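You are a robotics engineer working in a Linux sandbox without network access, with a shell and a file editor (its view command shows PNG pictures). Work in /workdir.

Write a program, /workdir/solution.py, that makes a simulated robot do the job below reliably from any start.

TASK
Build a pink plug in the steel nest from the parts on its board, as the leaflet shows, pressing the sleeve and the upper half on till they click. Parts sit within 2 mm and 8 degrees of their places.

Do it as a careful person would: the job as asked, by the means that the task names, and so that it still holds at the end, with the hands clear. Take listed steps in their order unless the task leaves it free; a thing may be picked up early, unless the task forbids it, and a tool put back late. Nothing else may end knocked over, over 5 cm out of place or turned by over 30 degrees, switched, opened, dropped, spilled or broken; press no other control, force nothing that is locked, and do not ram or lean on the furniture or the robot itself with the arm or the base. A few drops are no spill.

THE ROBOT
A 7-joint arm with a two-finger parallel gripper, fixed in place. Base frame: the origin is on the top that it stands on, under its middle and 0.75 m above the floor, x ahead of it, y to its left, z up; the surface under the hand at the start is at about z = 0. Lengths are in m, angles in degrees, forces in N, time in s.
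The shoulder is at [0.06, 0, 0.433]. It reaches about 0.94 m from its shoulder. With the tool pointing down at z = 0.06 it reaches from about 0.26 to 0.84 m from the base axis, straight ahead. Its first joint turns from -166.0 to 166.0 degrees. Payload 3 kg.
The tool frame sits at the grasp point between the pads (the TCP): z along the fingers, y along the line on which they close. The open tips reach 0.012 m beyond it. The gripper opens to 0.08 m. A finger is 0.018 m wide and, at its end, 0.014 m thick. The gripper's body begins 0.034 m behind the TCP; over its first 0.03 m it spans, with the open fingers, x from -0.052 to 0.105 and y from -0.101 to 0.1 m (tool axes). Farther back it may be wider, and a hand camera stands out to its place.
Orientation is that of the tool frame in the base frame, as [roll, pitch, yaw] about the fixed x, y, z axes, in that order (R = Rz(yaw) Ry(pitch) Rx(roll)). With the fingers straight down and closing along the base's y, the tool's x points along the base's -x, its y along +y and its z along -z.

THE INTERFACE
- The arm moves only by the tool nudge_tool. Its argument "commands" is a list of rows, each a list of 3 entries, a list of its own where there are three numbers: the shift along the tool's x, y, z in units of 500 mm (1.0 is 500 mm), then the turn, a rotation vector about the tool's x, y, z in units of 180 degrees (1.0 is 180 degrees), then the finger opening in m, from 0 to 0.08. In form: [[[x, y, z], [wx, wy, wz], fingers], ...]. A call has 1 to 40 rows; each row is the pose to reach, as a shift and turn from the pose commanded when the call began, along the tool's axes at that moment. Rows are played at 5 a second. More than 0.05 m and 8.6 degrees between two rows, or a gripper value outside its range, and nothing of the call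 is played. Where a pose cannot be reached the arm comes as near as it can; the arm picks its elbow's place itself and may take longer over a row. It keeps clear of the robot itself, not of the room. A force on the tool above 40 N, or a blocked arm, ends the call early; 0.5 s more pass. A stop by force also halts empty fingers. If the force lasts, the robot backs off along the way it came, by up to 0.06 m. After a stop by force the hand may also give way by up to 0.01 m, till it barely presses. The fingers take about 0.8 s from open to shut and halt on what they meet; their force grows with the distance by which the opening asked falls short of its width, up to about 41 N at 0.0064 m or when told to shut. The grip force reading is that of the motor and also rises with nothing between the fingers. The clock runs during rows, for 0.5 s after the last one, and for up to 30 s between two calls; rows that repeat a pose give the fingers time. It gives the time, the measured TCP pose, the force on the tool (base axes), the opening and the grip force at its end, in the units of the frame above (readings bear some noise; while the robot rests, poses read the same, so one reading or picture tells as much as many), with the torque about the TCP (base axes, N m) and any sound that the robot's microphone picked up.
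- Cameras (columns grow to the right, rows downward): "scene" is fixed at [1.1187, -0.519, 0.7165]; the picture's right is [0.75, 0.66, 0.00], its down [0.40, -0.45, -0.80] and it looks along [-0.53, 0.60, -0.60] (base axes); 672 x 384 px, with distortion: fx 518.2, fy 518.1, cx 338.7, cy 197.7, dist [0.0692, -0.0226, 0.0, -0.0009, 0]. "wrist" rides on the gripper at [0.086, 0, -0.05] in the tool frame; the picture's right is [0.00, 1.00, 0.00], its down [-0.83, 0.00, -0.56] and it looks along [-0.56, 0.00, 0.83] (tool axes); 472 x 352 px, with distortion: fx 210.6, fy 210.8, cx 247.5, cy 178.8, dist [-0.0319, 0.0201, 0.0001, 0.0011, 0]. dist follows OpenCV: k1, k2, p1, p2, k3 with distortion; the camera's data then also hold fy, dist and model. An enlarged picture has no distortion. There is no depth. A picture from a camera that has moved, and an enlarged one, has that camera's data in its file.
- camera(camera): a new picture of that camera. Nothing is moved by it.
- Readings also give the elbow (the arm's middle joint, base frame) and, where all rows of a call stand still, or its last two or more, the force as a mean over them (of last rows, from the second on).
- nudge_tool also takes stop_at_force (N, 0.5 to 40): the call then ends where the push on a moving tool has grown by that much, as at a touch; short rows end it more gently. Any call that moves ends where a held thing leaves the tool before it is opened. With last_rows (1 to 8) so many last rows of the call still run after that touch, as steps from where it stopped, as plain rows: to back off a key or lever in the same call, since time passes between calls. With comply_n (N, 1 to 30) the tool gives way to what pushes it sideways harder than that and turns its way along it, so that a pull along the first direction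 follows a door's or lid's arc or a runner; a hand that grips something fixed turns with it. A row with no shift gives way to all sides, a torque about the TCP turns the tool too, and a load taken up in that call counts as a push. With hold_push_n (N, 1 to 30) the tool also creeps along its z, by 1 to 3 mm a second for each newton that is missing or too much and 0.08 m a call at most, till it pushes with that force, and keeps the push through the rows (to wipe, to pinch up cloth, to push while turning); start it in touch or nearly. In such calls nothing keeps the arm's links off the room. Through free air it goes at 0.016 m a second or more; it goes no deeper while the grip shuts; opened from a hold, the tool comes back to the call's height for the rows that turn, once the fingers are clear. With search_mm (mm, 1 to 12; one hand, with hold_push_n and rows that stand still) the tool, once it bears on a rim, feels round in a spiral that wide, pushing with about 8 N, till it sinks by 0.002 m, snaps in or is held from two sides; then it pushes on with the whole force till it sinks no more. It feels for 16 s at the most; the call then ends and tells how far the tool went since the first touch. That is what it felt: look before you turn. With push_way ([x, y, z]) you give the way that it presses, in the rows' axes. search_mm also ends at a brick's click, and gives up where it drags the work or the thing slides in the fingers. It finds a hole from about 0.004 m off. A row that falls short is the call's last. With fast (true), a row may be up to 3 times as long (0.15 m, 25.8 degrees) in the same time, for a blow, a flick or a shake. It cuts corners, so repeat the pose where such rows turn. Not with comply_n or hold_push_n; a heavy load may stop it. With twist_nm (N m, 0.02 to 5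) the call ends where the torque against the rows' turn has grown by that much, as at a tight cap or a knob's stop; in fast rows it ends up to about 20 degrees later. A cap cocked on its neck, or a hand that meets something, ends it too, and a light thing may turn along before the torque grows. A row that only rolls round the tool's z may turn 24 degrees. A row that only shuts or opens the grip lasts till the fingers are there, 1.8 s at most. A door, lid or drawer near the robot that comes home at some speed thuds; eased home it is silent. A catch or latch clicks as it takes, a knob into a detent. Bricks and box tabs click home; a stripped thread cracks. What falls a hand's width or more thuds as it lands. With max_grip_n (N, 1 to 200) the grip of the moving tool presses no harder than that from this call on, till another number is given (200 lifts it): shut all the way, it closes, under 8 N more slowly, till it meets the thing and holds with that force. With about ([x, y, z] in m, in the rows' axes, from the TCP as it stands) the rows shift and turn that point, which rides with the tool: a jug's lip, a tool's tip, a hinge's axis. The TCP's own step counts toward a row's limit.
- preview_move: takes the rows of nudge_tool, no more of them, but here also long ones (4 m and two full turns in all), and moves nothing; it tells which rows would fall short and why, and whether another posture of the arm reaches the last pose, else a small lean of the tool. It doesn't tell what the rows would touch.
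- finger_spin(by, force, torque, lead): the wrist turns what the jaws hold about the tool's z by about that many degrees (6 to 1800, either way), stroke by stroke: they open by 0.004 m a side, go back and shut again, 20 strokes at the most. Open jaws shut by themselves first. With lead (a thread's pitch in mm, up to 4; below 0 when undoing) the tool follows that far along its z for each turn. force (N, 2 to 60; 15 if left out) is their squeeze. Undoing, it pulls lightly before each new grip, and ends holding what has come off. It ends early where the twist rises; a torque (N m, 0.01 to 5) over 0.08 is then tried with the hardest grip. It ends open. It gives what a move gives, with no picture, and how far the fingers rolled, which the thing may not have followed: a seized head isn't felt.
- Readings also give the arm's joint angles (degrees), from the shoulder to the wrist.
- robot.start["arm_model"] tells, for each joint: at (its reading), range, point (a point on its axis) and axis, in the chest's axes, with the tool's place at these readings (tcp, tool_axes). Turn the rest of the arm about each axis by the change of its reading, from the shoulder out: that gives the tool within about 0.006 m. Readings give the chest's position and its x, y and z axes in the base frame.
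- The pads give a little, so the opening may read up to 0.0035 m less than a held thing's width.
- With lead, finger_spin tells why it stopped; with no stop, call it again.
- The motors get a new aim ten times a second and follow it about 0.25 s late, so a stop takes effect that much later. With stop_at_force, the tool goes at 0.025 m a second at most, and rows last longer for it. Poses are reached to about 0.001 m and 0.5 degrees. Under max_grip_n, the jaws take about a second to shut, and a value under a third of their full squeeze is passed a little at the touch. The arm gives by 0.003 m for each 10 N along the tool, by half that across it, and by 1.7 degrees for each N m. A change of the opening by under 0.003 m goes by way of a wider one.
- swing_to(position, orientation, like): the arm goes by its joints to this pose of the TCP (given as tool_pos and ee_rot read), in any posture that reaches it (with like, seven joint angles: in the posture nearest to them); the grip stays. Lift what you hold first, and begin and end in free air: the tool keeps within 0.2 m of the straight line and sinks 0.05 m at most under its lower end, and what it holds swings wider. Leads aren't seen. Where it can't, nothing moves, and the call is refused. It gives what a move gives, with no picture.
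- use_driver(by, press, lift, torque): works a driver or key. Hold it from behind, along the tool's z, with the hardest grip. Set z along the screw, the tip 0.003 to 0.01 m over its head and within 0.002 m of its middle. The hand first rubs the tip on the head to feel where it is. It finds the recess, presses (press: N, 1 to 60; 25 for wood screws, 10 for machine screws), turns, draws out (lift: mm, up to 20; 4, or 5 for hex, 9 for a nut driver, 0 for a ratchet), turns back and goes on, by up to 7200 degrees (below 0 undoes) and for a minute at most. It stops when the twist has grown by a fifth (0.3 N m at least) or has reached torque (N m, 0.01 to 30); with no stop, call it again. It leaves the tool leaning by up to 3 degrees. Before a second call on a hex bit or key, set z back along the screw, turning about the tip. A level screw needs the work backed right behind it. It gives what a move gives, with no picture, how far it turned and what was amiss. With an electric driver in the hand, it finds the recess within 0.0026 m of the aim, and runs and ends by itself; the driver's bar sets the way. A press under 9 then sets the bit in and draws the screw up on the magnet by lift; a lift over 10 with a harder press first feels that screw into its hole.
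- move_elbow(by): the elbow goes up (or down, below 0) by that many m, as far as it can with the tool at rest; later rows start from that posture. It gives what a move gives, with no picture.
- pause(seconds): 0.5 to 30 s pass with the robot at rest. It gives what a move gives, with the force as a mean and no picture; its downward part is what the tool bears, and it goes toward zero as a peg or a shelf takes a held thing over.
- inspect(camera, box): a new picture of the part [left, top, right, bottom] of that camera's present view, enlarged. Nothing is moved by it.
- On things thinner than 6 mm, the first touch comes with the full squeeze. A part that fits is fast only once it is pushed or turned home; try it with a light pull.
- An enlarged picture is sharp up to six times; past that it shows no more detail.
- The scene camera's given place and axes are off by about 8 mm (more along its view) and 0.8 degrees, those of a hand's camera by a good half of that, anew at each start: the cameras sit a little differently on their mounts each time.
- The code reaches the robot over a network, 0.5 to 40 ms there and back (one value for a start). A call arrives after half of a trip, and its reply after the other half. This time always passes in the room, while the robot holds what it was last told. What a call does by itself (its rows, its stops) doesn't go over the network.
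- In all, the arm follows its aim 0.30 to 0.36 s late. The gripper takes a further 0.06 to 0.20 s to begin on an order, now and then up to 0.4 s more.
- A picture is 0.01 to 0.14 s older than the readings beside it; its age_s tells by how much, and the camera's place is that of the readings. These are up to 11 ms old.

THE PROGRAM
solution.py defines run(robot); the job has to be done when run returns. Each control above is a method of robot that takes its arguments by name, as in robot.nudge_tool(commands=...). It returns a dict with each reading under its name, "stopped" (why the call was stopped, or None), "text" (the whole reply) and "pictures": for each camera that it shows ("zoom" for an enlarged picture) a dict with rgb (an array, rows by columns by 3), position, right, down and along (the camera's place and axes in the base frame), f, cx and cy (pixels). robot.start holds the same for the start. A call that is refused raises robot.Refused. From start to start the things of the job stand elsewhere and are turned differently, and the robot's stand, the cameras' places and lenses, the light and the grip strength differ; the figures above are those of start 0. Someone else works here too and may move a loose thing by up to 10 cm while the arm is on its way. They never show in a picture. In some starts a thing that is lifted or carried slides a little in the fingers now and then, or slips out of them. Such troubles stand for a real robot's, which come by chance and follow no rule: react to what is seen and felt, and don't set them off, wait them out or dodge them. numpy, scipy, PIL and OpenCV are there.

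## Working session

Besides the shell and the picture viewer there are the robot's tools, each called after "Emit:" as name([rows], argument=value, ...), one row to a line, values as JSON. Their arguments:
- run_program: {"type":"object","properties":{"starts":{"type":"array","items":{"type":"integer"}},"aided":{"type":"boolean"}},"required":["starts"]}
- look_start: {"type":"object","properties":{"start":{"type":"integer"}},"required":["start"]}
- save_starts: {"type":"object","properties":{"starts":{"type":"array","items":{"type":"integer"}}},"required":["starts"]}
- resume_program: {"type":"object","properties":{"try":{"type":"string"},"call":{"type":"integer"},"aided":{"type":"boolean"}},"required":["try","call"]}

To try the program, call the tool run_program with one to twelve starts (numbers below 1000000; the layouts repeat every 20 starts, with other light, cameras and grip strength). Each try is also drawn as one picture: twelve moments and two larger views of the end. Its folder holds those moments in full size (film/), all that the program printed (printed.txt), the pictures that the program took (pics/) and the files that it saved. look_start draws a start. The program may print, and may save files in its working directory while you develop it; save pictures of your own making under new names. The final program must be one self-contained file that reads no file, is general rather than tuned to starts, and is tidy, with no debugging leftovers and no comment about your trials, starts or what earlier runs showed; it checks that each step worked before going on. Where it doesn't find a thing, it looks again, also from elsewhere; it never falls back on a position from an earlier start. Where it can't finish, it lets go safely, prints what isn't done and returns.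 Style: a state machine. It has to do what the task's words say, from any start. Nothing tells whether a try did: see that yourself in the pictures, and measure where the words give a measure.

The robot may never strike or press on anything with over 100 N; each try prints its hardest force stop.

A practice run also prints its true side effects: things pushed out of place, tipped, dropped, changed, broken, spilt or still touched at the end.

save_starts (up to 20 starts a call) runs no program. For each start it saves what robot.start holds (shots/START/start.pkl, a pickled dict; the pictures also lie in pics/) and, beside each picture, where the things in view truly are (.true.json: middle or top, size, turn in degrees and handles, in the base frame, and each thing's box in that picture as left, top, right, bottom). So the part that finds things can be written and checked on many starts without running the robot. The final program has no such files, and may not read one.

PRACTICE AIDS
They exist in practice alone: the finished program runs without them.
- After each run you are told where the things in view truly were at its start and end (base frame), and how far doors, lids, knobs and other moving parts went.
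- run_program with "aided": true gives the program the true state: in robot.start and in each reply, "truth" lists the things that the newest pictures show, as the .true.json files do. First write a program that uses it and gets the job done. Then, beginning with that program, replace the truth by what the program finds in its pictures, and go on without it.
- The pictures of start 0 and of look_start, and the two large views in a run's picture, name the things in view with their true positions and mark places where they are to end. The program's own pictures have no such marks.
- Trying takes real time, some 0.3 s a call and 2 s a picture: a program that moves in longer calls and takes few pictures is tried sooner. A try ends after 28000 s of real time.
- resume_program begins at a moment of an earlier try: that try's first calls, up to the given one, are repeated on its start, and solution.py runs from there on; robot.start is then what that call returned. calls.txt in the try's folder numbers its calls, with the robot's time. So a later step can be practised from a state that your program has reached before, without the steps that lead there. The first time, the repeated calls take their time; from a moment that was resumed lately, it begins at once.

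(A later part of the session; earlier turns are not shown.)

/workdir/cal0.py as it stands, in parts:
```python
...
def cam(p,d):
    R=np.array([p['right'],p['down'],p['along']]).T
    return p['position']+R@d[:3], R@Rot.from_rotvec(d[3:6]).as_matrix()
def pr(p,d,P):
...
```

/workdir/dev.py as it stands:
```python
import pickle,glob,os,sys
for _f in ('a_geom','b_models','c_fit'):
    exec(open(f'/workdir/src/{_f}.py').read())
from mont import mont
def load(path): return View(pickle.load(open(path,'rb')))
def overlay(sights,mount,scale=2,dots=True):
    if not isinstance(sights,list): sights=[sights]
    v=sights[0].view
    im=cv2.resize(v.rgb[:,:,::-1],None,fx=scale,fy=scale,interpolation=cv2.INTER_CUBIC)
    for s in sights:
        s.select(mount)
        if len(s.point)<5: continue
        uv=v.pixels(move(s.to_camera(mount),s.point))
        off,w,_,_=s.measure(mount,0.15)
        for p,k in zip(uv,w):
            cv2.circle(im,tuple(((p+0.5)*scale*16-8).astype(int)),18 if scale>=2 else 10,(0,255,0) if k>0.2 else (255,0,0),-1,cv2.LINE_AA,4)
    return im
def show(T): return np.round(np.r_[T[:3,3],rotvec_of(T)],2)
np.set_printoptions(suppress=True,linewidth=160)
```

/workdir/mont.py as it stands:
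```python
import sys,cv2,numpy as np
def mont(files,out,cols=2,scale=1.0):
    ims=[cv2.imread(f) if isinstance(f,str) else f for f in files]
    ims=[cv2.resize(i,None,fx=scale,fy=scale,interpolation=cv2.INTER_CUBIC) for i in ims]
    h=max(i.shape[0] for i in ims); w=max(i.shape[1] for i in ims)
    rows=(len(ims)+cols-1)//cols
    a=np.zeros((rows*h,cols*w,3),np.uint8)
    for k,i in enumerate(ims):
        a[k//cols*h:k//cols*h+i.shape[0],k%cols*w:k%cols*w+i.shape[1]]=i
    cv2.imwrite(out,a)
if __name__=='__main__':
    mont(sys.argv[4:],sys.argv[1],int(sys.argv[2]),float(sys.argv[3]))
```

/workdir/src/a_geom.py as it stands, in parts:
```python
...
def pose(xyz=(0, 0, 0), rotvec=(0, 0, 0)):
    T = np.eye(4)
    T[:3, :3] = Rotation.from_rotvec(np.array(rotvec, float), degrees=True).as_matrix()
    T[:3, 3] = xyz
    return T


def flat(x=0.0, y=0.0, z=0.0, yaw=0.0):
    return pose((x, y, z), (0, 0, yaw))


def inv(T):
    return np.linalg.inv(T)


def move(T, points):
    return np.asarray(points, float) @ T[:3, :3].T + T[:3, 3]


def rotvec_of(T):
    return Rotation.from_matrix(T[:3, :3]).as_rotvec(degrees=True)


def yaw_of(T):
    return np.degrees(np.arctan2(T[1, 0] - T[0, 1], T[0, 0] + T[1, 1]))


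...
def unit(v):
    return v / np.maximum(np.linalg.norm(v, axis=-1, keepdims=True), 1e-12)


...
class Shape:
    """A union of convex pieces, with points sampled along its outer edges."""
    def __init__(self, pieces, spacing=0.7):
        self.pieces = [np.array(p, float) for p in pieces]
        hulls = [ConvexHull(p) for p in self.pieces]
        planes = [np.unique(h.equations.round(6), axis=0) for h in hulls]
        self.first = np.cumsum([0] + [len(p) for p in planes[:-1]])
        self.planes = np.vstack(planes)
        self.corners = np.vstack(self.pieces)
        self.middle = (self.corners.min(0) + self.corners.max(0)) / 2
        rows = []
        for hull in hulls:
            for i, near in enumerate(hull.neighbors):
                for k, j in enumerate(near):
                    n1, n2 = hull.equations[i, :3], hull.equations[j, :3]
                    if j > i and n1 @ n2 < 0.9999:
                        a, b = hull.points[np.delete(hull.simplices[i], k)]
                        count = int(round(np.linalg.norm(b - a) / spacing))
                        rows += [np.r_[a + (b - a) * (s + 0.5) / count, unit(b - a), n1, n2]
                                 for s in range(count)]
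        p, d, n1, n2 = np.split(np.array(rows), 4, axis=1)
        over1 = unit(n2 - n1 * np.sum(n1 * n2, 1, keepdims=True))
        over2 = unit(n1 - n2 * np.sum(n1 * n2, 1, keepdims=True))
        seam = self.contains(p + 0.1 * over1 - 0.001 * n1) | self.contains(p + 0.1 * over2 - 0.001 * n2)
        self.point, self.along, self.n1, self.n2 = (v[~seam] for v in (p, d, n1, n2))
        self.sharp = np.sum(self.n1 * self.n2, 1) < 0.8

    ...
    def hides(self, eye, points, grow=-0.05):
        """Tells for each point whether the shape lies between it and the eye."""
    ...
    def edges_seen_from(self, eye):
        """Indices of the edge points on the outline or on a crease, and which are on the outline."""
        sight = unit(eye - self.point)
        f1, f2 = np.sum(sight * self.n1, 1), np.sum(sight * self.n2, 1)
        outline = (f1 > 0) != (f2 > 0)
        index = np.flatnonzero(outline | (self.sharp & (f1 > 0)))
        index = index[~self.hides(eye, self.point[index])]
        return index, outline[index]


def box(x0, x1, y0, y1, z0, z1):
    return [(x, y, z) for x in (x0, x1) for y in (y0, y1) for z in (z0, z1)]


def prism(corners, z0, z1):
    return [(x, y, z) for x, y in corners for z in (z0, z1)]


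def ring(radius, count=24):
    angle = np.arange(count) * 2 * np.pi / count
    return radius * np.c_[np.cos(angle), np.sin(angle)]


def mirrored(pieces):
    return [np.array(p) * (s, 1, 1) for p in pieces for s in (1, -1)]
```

View /workdir/v.png

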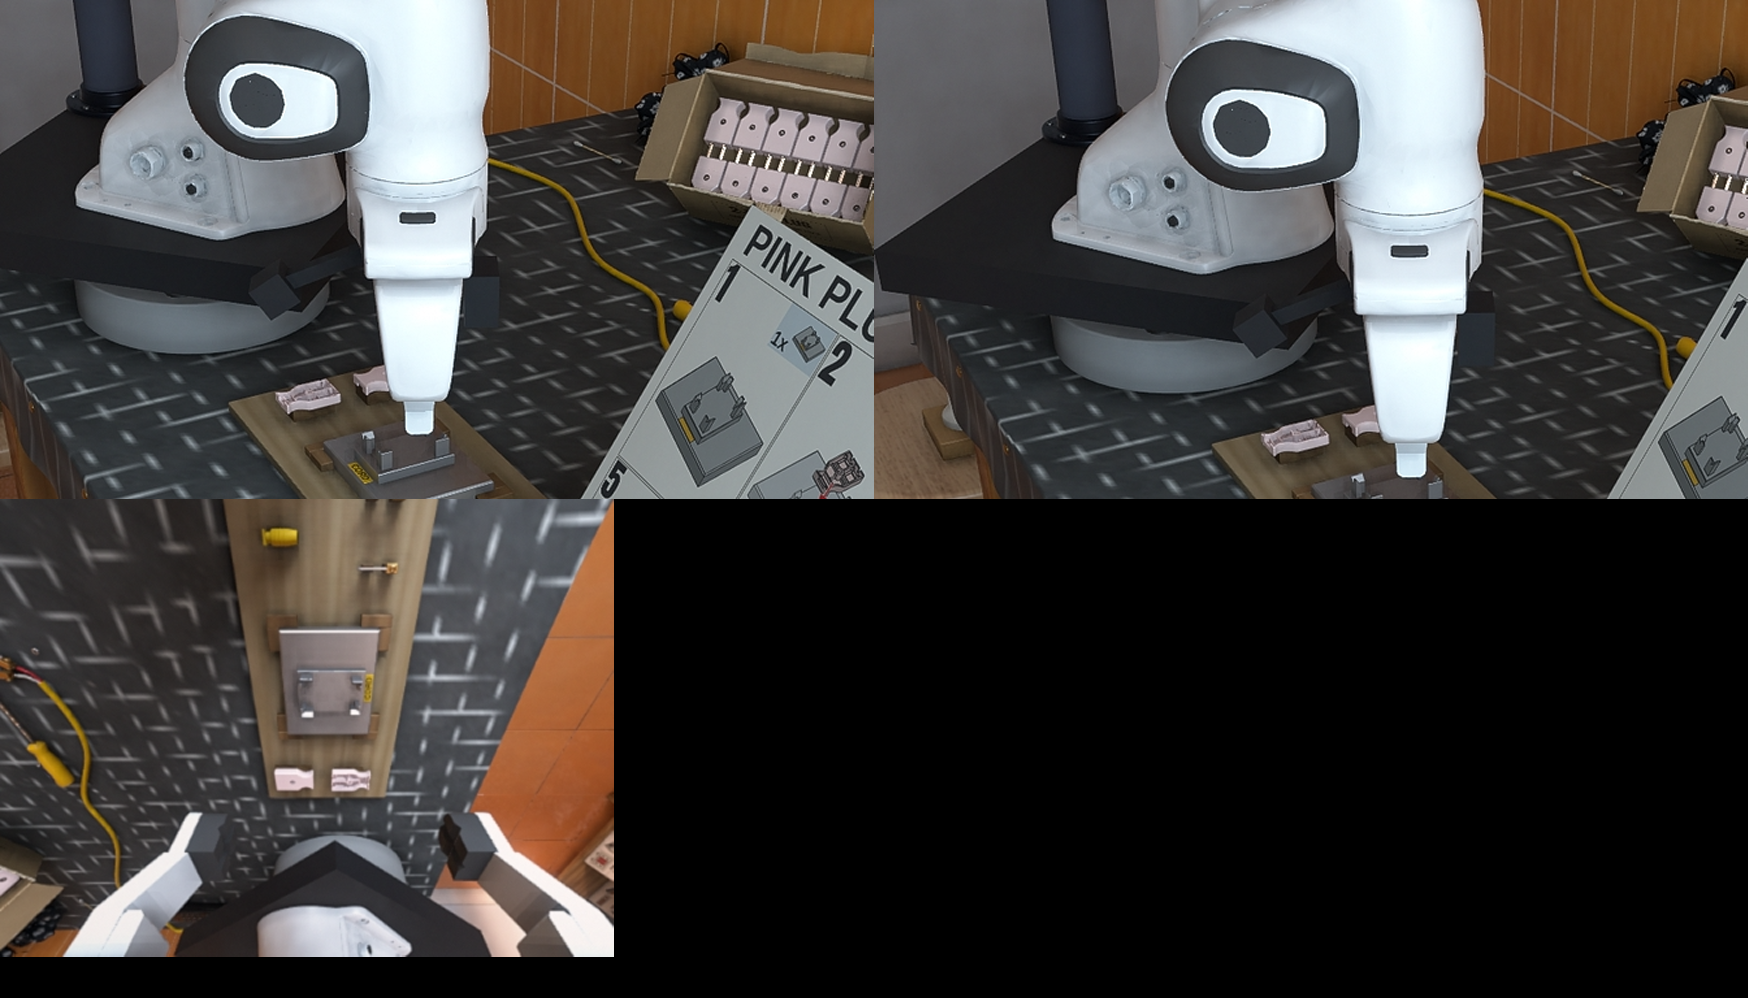

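```bash
cd /workdir; cat > src/b_models.py <<'EOF'
# ---------------------------------------------------------------- the kit and the hand
# Every part has y along the plug, from the cord to the blades, and z up as it lies in the open lower half.

RIM = 7.92          # height of a plug half
POCKET_X = 6.32     # the pins lie this far to either side
NEST_FLOOR, POST_TOP = 21.75, 35.5
BOARD_THICK, STAND_HIGH = 9.0, 10.0
TIP = 12.25         # the finger tips reach this far beyond the TCP


def half_pieces():
    """What both plug halves have: floor, walls with blade slots and cord notch, and the screw boss."""
    outer = np.array([(12.3, 21.35), (13.3, 20.9), (13.66, 19.9), (13.66, -3.2), (13.2, -4.8), (10.1, -8.4),
                      (8.76, -11.2), (8.43, -14.15), (9.02, -16.6), (10.35, -19.0), (11.62, -20.25), (11.62, -21.35)])
    inner = np.array([(12.03, 20.12), (12.35, 19.98), (12.43, 19.65), (12.43, -3.03), (12.1, -4.2), (9.05, -7.73),
                      (7.56, -10.86), (7.18, -14.23), (7.87, -17.05), (9.36, -19.74), (9.7, -20.1), (9.7, -20.12)])
    spans = [slice(i, i + 2) for i in range(len(outer) - 1)]
    walls = [prism([*outer[s], *inner[s]], 0.85, RIM) for s in spans]
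    walls += [prism([(7.26, 21.35), (7.26, 20.12), outer[0], inner[0]], 0.85, RIM),
              prism([(4.93, -21.35), (4.93, -20.12), outer[-1], inner[-1]], 0.85, RIM)]
    floor = [[(side * x, y, z) for edge, z in ((outer, 0.85), (inner, 0)) for x, y in edge[s] for side in (1, -1)]
             for s in spans]
    return mirrored(walls) + floor + [
        box(-5.38, 5.38, 20.12, 21.35, 0.85, RIM), box(-8, 8, 20.12, 21.35, 0.85, 4.7),
        box(-6, 6, -21.35, -20.12, 0.85, 4.55), prism(ring(3.44) + (0, 1.53), 0.85, RIM),
        prism(ring(1.7, 12) + (0, 1.53), RIM, RIM + 0.02)]


def pocket_pieces():
    """The ribs and the two chamfered pin pockets of the lower half."""
    cheeks = [[(POCKET_X + side * x, y, z) for x, z in ((3.4, 0.85), (3.4, 3.3), (4.63, 4.67), (4.63, 0.85))
               for y in (6.42, 16.2)] for side in (1, -1)]
    back = [(POCKET_X + x, y, z) for y, z in ((7.6, 0.85), (7.6, 3.3), (6.42, 4.67), (6.42, 0.85)) for x in (-4.63, 4.63)]
    return mirrored(cheeks + [back, box(9.45, 12.5, 16.2, 17.4, 0.85, 7.04)]) + [
        box(-0.52, 0.52, -9.6, 20.12, 0.85, 7.35), box(-3.19, 3.19, 16.2, 17.4, 0.85, 7.04),
        box(-12.5, 12.5, 16.2, 17.4, 0.85, 4.72), box(-8.2, 8.2, -10.95, -9.8, 0.85, 5.2)]


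def pin_pieces():
    blade = [(-6.34, 2.62), (-6.34, 9.02), (12.89, 9.02), (14.14, 8.5), (14.66, 7.25), (14.66, 4.39), (14.14, 3.14),
             (12.89, 2.62)]
    screw = (0, -10.25)
    return [box(-2.9, 2.9, -14.3, -6.34, 0, 6.55), [(x, y, z) for x in (-0.63, 0.63) for y, z in blade],
            prism(ring(2.55, 16) + screw, 8.0, 9.0) + prism(ring(1.55, 16) + screw, 9.0, 9.65),
            prism(ring(1.27, 12) + screw, 6.55, 8.0),
            [(x, 10.6 + y, 5.82 + z) for x in (-0.65, 0.65) for y, z in ring(1.3, 10)]]


def sleeve_pieces():
    def turned(*profile):
        return [(x, y, z) for y, radius in profile for x, z in ring(radius)]
    return [turned((-11.5, 3.84), (-5.5, 4.88), (5.5, 4.88), (6.4, 4.2)), turned((6.4, 3.06), (9.8, 3.06)),
            box(-4.43, 4.43, 9.8, 11.5, -4.43, 4.43), turned((-11.52, 2.75), (-11.5, 2.75))]


def nest_pieces():
    def post(inside, outside):
        return [(inside, NEST_FLOOR), (inside, 31.3), (outside - 0.93 * np.sign(outside), POST_TOP),
                (outside, POST_TOP), (outside, NEST_FLOOR)]
    posts = [[(x, y, z) for x, z in post(14.26, 18.12) for y in (13.98, 24.25)],
             [(x, y, z) for y, z in post(20.36, 24.25) for x in (9.59, 14.26)],
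             [(x, y, z) for x, z in post(12.13, 16.02) for y in (-27.34, -19.05)],
             [(x, y, z) for y, z in post(-23.38, -27.34) for x in (7.61, 12.13)]]
    plate = box(-51.9, 51.9, -41.85, 41.85, 0, 12.3) + box(-50.45, 50.45, -40.4, 40.4, 12.3, 13.77)
    return [plate, box(-19.74, 19.74, -31.74, 27.75, 13.77, NEST_FLOOR), box(*LABEL, 13.77, 13.9)] + mirrored(posts)


def finger_pieces():
    """One finger, with its grooved pad's face at y = 0."""
    tip = [(8.8, 7.9), (7.55, 10.95), (4.5, TIP)]
    lower = [(x, 0, z) for x, z in tip + [(8.8, 5.83), (2.13, 5.83), (2.13, TIP)]]
    lower += [(x, 1.46, z) for x, z in tip + [(0, TIP), (0, 3.62), (8.8, 3.62)]]
    upper = [(x, 0, z) for x in (2.13, 8.8) for z in (-5.15, 1.41)] + [(x, 1.46, z) for x in (0, 8.8) for z in (-5.15, 3.62)]
    section = [(side * x, z) for x, z in tip + [(8.8, -5.15)] for side in (1, -1)]
    stem = [(side * x, y + out, z) for x, out, z in ((8.86, 0, -5.15), (10.43, 10.0, -22.6))
            for side in (1, -1) for y in (7.68, 15.34)]
    return mirrored([lower, upper]) + [[(x, y, z) for x, z in section for y in (1.46, 14.34)], stem]


LABEL = (-13.95, 13.95, -41.4, -32.9)
LOWER = Shape(half_pieces() + pocket_pieces())
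UPPER = Shape(half_pieces() + [prism(ring(2.75, 16) + (0, 1.53), -0.02, 0)])
PIN = Shape(pin_pieces(), 0.5)
SLEEVE = Shape(sleeve_pieces(), 0.5)
NEST = Shape(nest_pieces(), 1.0)
FINGER = Shape(finger_pieces())
MOUNT = pose((86.2, 0, -50.6), (0, -34.22, 0)) @ flat(yaw=90)    # the hand camera in the tool frame
FLIP = pose(rotvec=(0, 180, 0))

EOF
sed -i 's/self.sharp = np.sum(self.n1 \* self.n2, 1) < 0.8/self.sharp = np.sum(self.n1 * self.n2, 1) < 0.6/' src/a_geom.py
cat > src/c_fit.py <<'EOF'
# ---------------------------------------------------------------- pictures and edge fitting

EDGE_FLOOR, EDGE_HALF = 0.025, 0.08     # contrasts at which an edge begins to count, and counts half
READING_NOISE = (0.13, 0.13, 0.13, 0.03, 0.03, 0.03)


class Guess:
    """A pose to be fitted, and how far it may be off along and about its own axes (0 holds it fixed)."""

    def __init__(self, T, slack=(0, 0, 0, 0, 0, 0)):
        self.T = T.copy()
        self.prior = T.copy()
        self.slack = np.array(slack, float)


class View:
    """A picture with the camera pose that came with it."""

    def __init__(self, picture):
        self.rgb = picture["rgb"].astype(np.float32) / 255
        self.image = cv2.GaussianBlur(np.sqrt(self.rgb + 0.01), (0, 0), 0.7)
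        self.size = np.array(self.rgb.shape[1::-1])
        self.focal = np.array([picture["f"], picture.get("fy", picture["f"])])
        self.centre = np.array([picture["cx"], picture["cy"]])
        self.dist = picture.get("dist", np.zeros(5))
        axes = np.array([picture["right"], picture["down"], picture["along"]]).T
        self.given = np.eye(4)
        self.given[:3, :3] = Rotation.from_matrix(axes).as_matrix()
        self.given[:3, 3] = 1000 * np.array(picture["position"])
        self.jitter = Guess(np.eye(4), READING_NOISE)

    def camera(self, mount_error):
        return self.given @ mount_error @ self.jitter.T

    def tool(self, mount_error):
        return self.camera(mount_error) @ inv(MOUNT @ mount_error)

    def pixels(self, points):
        """Projects points given in the camera's frame."""
        depth = np.maximum(points[..., 2], 1.0)
        x, y = points[..., 0] / depth, points[..., 1] / depth
        k1, k2, p1, p2, k3 = self.dist
        r2 = np.minimum(x * x + y * y, 4.0)
        k = 1 + r2 * (k1 + r2 * (k2 + r2 * k3))
        bent = (x * k + 2 * p1 * x * y + p2 * (r2 + 2 * x * x), y * k + p1 * (r2 + 2 * y * y) + 2 * p2 * x * y)
        return np.stack(bent, -1) * self.focal + self.centre

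    def shows(self, uv, margin=3):
        return ((uv > margin) & (uv < self.size - 1 - margin)).all(-1)

    def sample(self, image, uv):
        uv = uv.astype(np.float32)
        return cv2.remap(image, uv[..., 0], uv[..., 1], cv2.INTER_LINEAR, borderMode=cv2.BORDER_REPLICATE)

    def on_plane(self, image, plane, half, cell):
        """Redraws the image on the x-y plane of a pose in the camera's frame; also tells which cells it covers."""
        ticks = np.arange(-half, half + 1) * cell
        points = move(plane, np.stack([*np.meshgrid(ticks, ticks), np.zeros((len(ticks),) * 2)], -1))
        uv = self.pixels(points)
        seen = self.shows(uv, 1) & (points[..., 2] > 10)
        if seen.any():
            image = cv2.GaussianBlur(image, (0, 0), max(0.3, 0.4 * cell * self.focal[0] / np.median(points[seen, 2])))
        return self.sample(image, uv), seen

    def edge_offsets(self, uv, normal, width):
        """For each point, the offset along its normal to the likeliest edge, and that edge's weight."""
        reach = int(2.5 * width) + 3
        steps = np.arange(-reach, reach + 1)
        line = uv[:, None] + steps[None, :, None] * normal[:, None]
        tangent = normal[:, None, ::-1] * (1, -1)
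        profile = sum(self.sample(self.image, line + t * tangent) for t in (-1.5, 0, 1.5)) / 3
        slope = np.linalg.norm(profile[:, 2:] - profile[:, :-2], axis=2)
        left, mid, right = slope[:, :-2], slope[:, 1:-1], slope[:, 2:]
        peak = (mid > left) & (mid >= right) & (mid > EDGE_FLOOR)
        offset = steps[2:-2] + 0.5 * (left - right) / np.minimum(left - 2 * mid + right, -1e-6)
        weight = peak * mid / (mid + EDGE_HALF) * np.exp(-0.5 * (offset / width) ** 2)
        rows, best = np.arange(len(uv)), weight.argmax(1)
        return np.where(weight[rows, best] > 0, offset[rows, best], 0), weight[rows, best]


class Sighting:
    """A shape in a view. Its pose is in the base frame, or in the tool's if it rides with the hand.
    Hiders are the shapes that may stand in front of it, with their poses in the base frame."""

    def __init__(self, view, shape, guess, in_hand=False, hiders=()):
        self.view, self.shape, self.guess, self.in_hand, self.hiders = view, shape, guess, in_hand, hiders
        self.point = self.along = np.zeros((0, 3))

    def frame(self, mount_error):
        """The frame of its pose, seen from the camera."""
        return inv(MOUNT @ mount_error if self.in_hand else self.view.camera(mount_error))

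    def select(self, mount_error, clip=True):
        """Chooses the edge points that are in sight."""
        T = self.frame(mount_error) @ self.guess.T
        index = self.shape.edges_seen_from(inv(T)[:3, 3])
        points = move(T, self.shape.point[index])
        keep = (points[:, 2] > 10) & (self.view.shows(self.view.pixels(points)) | (not clip))
        for shape, place in self.hiders:
            local = inv(place) @ self.view.camera(mount_error)
            keep[keep] = ~shape.hides(local[:3, 3], move(local, points[keep]), grow=0.15)
        self.point, self.along = self.shape.point[index[keep]], self.shape.along[index[keep]]

    def measure(self, mount_error, width_mm):
        """Edge offsets, their weights, and their derivatives by the shape's pose and by the camera's."""
        T = self.frame(mount_error) @ self.guess.T
        q = move(T, self.point)
        uv = self.view.pixels(q)
        tangent = self.view.pixels(q + 0.05 * self.along @ T[:3, :3].T) - uv
        normal = unit(tangent)[:, ::-1] * (1, -1)
        grad = np.stack([np.sum((self.view.pixels(q + 0.01 * e) - uv) * normal, 1) for e in np.eye(3)], 1) / 0.01
        scale = self.view.focal[0] / max(10.0, np.median(q[:, 2]))
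        offset, weight = self.view.edge_offsets(uv, normal, max(0.9, width_mm * scale))
        weight *= np.minimum(1, np.linalg.norm(tangent, axis=1) / (0.025 * scale))
        local = grad @ T[:3, :3]
        by_pose = np.c_[local, np.radians(np.cross(self.point, local))]
        by_camera = -np.c_[grad, np.radians(np.cross(q, grad))]
        return offset, weight, by_pose, by_camera

    def support(self, mount_error):
        """The share of the expected edge points that lie on an edge of the picture."""
        self.select(mount_error)
        if len(self.point) < 25:
            return 0.0
        return float(np.mean(self.measure(mount_error, 0.15)[1] > 0.15))


def fit(sightings, mount, widths=(0.8, 0.5, 0.3, 0.15), jitter=False):
    """Moves the guesses until the shapes' edges meet those of the pictures. The mount error is a guess too;
    with jitter, each view's own pose may give by the noise of its reading."""
    guesses = [mount] + [s.guess for s in sightings] + [s.view.jitter for s in sightings if jitter]
    guesses = list({id(g): g for g in guesses}.values())
    columns = {id(g): 6 * i + np.arange(6) for i, g in enumerate(guesses)}
    slack = np.concatenate([g.slack for g in guesses])
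    free = slack > 0
    pull = 1 / slack[free] ** 2
    for width in widths:
        for s in sightings:
            s.select(mount.T)
        for _ in range(3):
            H, b = np.zeros((len(slack), len(slack))), np.zeros(len(slack))
            for s in sightings:
                if len(s.point) < 5:
                    continue
                offset, weight, by_pose, by_camera = s.measure(mount.T, width)
                J = np.zeros((len(offset), len(slack)))
                J[:, columns[id(mount)]], J[:, columns[id(s.guess)]] = by_camera, by_pose
                if jitter and not s.in_hand:
                    J[:, columns[id(s.view.jitter)]] = by_camera
                weight = weight * 0.1 * min(1, 0.3 / width) ** 2
                H += J.T @ (J * weight[:, None])
                b += J.T @ (weight * offset)
            drift = [inv(g.prior) @ g.T for g in guesses]
            drift = np.concatenate([np.r_[d[:3, 3], rotvec_of(d)] for d in drift])
            step = np.zeros(len(slack))
            step[free] = np.linalg.solve(H[np.ix_(free, free)] + np.diag(pull), b[free] - pull * drift[free])
            for g, d in zip(guesses, step.reshape(-1, 6)):
                g.T = g.T @ pose(d[:3], d[3:])


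def slide(sighting, mount_error, trials, plane, reach, cell):
    """Slides the shape, from each trial pose, over a plane through its middle, by up to reach either way.
    Returns the score and the pose of each trial's best match, the best first."""
    view, shape = sighting.view, sighting.shape
    plane_seen = sighting.frame(mount_error) @ plane
    eye = inv(plane_seen)[:3, 3]

    def cast(points):
        return (eye + (points - eye) * eye[2] / (eye[2] - points[:, 2:]))[:, :2] / cell

    stencils = []
    for T in trials:
        trial = Sighting(view, shape, Guess(T), sighting.in_hand, sighting.hiders)
        trial.select(mount_error, clip=False)
        if len(trial.point) >= 25:
            spots = cast(move(inv(plane) @ T, trial.point))
            ahead = cast(move(inv(plane) @ T, trial.point + 0.05 * trial.along)) - spots
            stencils.append((T, spots, 2 * np.arctan2(ahead[:, 1], ahead[:, 0])))
    if not stencils:
        return []
    radius = min(250, int(max(np.abs(spots).max() for _, spots, _ in stencils)) + 2)
    steps = int(reach / cell)
    image, seen = view.on_plane(view.image, plane_seen, radius + steps, cell)
    gx, gy = cv2.Scharr(image, -1, 1, 0) / 16, cv2.Scharr(image, -1, 0, 1) / 16
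    field = np.dstack([np.sum(gy * gy - gx * gx, 2), np.sum(-2 * gx * gy, 2)])
    strength = np.sqrt(np.linalg.norm(field, axis=2, keepdims=True)) + 1e-6
    field = cv2.GaussianBlur(field * seen[..., None] / (strength * (strength + EDGE_HALF)), (0, 0), 0.8)
    found = []
    for T, spots, angle in stencils:
        stencil = np.zeros((2 * radius + 1, 2 * radius + 1, 2), np.float32)
        cols, rows = np.clip(np.round(spots).astype(int) + radius, 0, 2 * radius).T
        np.add.at(stencil, (rows, cols), np.c_[np.cos(angle), np.sin(angle)] / len(angle))
        _, score, _, (col, row) = cv2.minMaxLoc(cv2.matchTemplate(field.astype(np.float32), stencil, cv2.TM_CCORR))
        found.append((score, plane @ flat((col - steps) * cell, (row - steps) * cell) @ inv(plane) @ T))
    return sorted(found, key=lambda f: -f[0])


def board_candidates(view, cell=4.0):
    """Where a wooden board with a steel plate in its middle may lie on the dark cloth; the likeliest first."""
    middle, half, radius = flat(350, 0, BOARD_THICK), int(850 / cell), int(215 / cell)
    red, green, blue = np.moveaxis(view.rgb + 0.02, 2, 0)
    total = red + green + blue
    wood = np.clip((green - blue) / total, -0.02, 0.09) - 1.5 * np.clip((red - green) / total - 0.12, 0, 0.06)
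    image, seen = view.on_plane(wood.astype(np.float32), inv(view.given) @ middle, half, cell)
    seen = seen.astype(np.float32)
    image *= seen
    x, y = np.meshgrid(*[np.arange(-radius, radius + 1) * cell] * 2)
    found = []
    for yaw in range(-90, 90, 5):
        u, v = np.abs(move(flat(yaw=-yaw), np.dstack([x, y, 0 * x]))[..., :2]).transpose(2, 0, 1)
        area = ((u < 185) & (v < 100)).astype(np.float32)
        board = ((u < 160) & (v < 75) & ((u > 52) | (v > 42))).astype(np.float32)
        n, nb, s, ss, sb = (cv2.matchTemplate(a, b, cv2.TM_CCORR) for a, b in (
            (seen, area), (seen, board), (image, area), (image * image, area), (image, board)))
        n = np.maximum(n, 1)
        spread = np.maximum(ss - s * s / n, 1e-4 * n) * np.maximum(nb - nb * nb / n, 1)
        score = (sb - s * nb / n) / np.sqrt(spread) * n / area.sum()
        _, best, _, (col, row) = cv2.minMaxLoc(score)
        found.append((best, middle @ flat((col + radius - half) * cell, (row + radius - half) * cell, 0, yaw)))
    return distinct(sorted(found, key=lambda f: -f[0]), 60)


def distinct(found, apart):
    """Drops the (score, pose) pairs that lie near one that comes earlier in the list."""
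    kept = []
    for score, T in found:
        if all(np.linalg.norm(T[:3, 3] - other[:3, 3]) > apart for _, other in kept):
            kept.append((score, T))
    return kept

EOF
python3 - <<'EOF'
import re
s=open('/workdir/src/a_geom.py').read()
s=s.replace('''        """Indices of the edge points on the outline or on a crease, and which are on the outline."""''','''        """Indices of the edge points on the outline or on a crease."""''')
s=s.replace('''        outline = (f1 > 0) != (f2 > 0)
        index = np.flatnonzero(outline | (self.sharp & (f1 > 0)))
        index = index[~self.hides(eye, self.point[index])]
        return index, outline[index]
''','''        index = np.flatnonzero(((f1 > 0) != (f2 > 0)) | (self.sharp & (f1 > 0)))
        return index[~self.hides(eye, self.point[index])]
''')
open('/workdir/src/a_geom.py','w').write(s)
s=open('/workdir/dev.py').read()
s=s.replace("v.rgb[:,:,::-1]","(v.rgb[:,:,::-1]*255).astype(np.uint8)").replace("s.to_camera(mount)","s.frame(mount)@s.guess.T").replace("k>0.2","k>0.15")
open('/workdir/dev.py','w').write(s)
EOF
cat > t6.py <<'EOF'
from dev import *
import json,time
for i in range(20):
    s=pickle.load(open(f'shots/{i}/start.pkl','rb'))
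    th=[t for c in ('scene','wrist') for t in json.load(open(f'shots/{i}/pics/000_{c}.true.json'))['things'] if t['name']=='steel plug nest']
    c=np.array(th[0]['centre'][:2])*1e3 if th else np.array([460,70]); yaw=th[0]['yaw'] if th else 0
    out=f'{i} {bool(th)} '
    for cam in ('scene','wrist'):
        t=time.time(); f=board_candidates(View(s['pictures'][cam]))
        out+=f'| {cam} '+'; '.join(f'{sc:.2f} {np.round(T[:2,3]-c)} {yaw_of(T)-yaw:.0f}' for sc,T in f[:2])
    print(out,round(time.time()-t,1))
EOF
python3 t6.py
```

```text
0 True | scene 0.72 [ -2. -22.] 0; 0.44 [-286.  526.] 25| wrist 0.66 [ 6. -2.] 0; 0.35 [ 490. -470.] -90 0.3
1 True | scene 0.79 [-26.   6.] 0; 0.34 [-506.  422.] 45| wrist 0.47 [-6. -2.] 0; 0.32 [158.  78.] 45 0.3
2 True | scene 0.63 [-8.  0.] 0; 0.39 [-216.  416.] -50| wrist 0.58 [4. 8.] 0; 0.48 [208.  24.] 10 0.3
3 True | scene 0.78 [-2. -4.] -0; 0.40 [626. 684.] 120| wrist 0.60 [6. 4.] -0; 0.38 [186. -88.] 40 0.3
4 True | scene 0.73 [-2. 10.] 0; 0.42 [-258.  562.] 30| wrist 0.51 [10. -2.] 0; 0.38 [ 526. -382.] -90 0.3
5 True | scene 0.63 [-10. -14.] 0; 0.36 [-42. 566.] -90| wrist 0.78 [2. 2.] 0; 0.41 [194.  66.] 40 0.3
6 True | scene 0.64 [-14.   6.] 0; 0.42 [-218.  442.] -65| wrist 0.71 [2. 2.] 0; 0.41 [194.  78.] 35 0.3
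7 True | scene 0.70 [18. -2.] 0; 0.41 [-190.  394.] -50| wrist 0.71 [10.  2.] 0; 0.34 [190.  74.] 50 0.3
8 True | scene 0.71 [ 2. -2.] 0; 0.43 [482. -22.] -65| wrist 0.69 [10.  6.] 0; 0.34 [418. 566.] -40 0.3
9 False | scene 0.66 [18. -2.] 0; 0.42 [-482.  422.] -90| wrist 0.57 [6. 6.] 0; 0.38 [ 442. -130.] 80 0.3
10 True | scene 0.76 [-10.  -8.] -0; 0.42 [110.  16.] 115| wrist 0.72 [2. 0.] -0; 0.43 [118.   0.] 90 0.3
11 True | scene 0.68 [-19.   8.] -0; 0.46 [-523.  -44.] 90| wrist 0.41 [189. -92.] 20; 0.38 [645. 188.] 105 0.3
12 True | scene 0.79 [ 6. -3.] 0; 0.39 [ 562. -683.] -90| wrist 0.78 [-10. -11.] 0; 0.42 [ 670. -271.] -90 0.3
13 False | scene 0.78 [ 18. -46.] 0; 0.39 [-246.  482.] 30| wrist 0.61 [  2. -42.] 0; 0.40 [498. -26.] -45 0.3
14 True | scene 0.73 [-22.   8.] 0; 0.51 [-302.  560.] 30| wrist 0.64 [ 2. -8.] 0; 0.49 [358.  52.] -10 0.3
15 True | scene 0.76 [-14. -14.] 0; 0.46 [-506. -382.] -90| wrist 0.63 [-6. -2.] 0; 0.35 [ 526. -398.] -50 0.3
16 True | scene 0.75 [-2. 22.] 0; 0.32 [186. 458.] 55| wrist 0.70 [-2. -2.] 0; 0.39 [178.  82.] 35 0.3
17 True | scene 0.63 [  6. -18.] 0; 0.37 [-318.  530.] -25| wrist 0.47 [-2. -6.] 0; 0.44 [ 526. -362.] -90 0.3
18 True | scene 0.74 [-14.   2.] 0; 0.43 [-602. -358.] -90| wrist 0.64 [6. 2.] 0; 0.41 [ 526. -346.] -45 0.3
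19 True | scene 0.68 [-14.  20.] 0; 0.35 [-38. 600.] -90| wrist 0.71 [6. 4.] 0; 0.44 [202.  64.] 25 0.3
```

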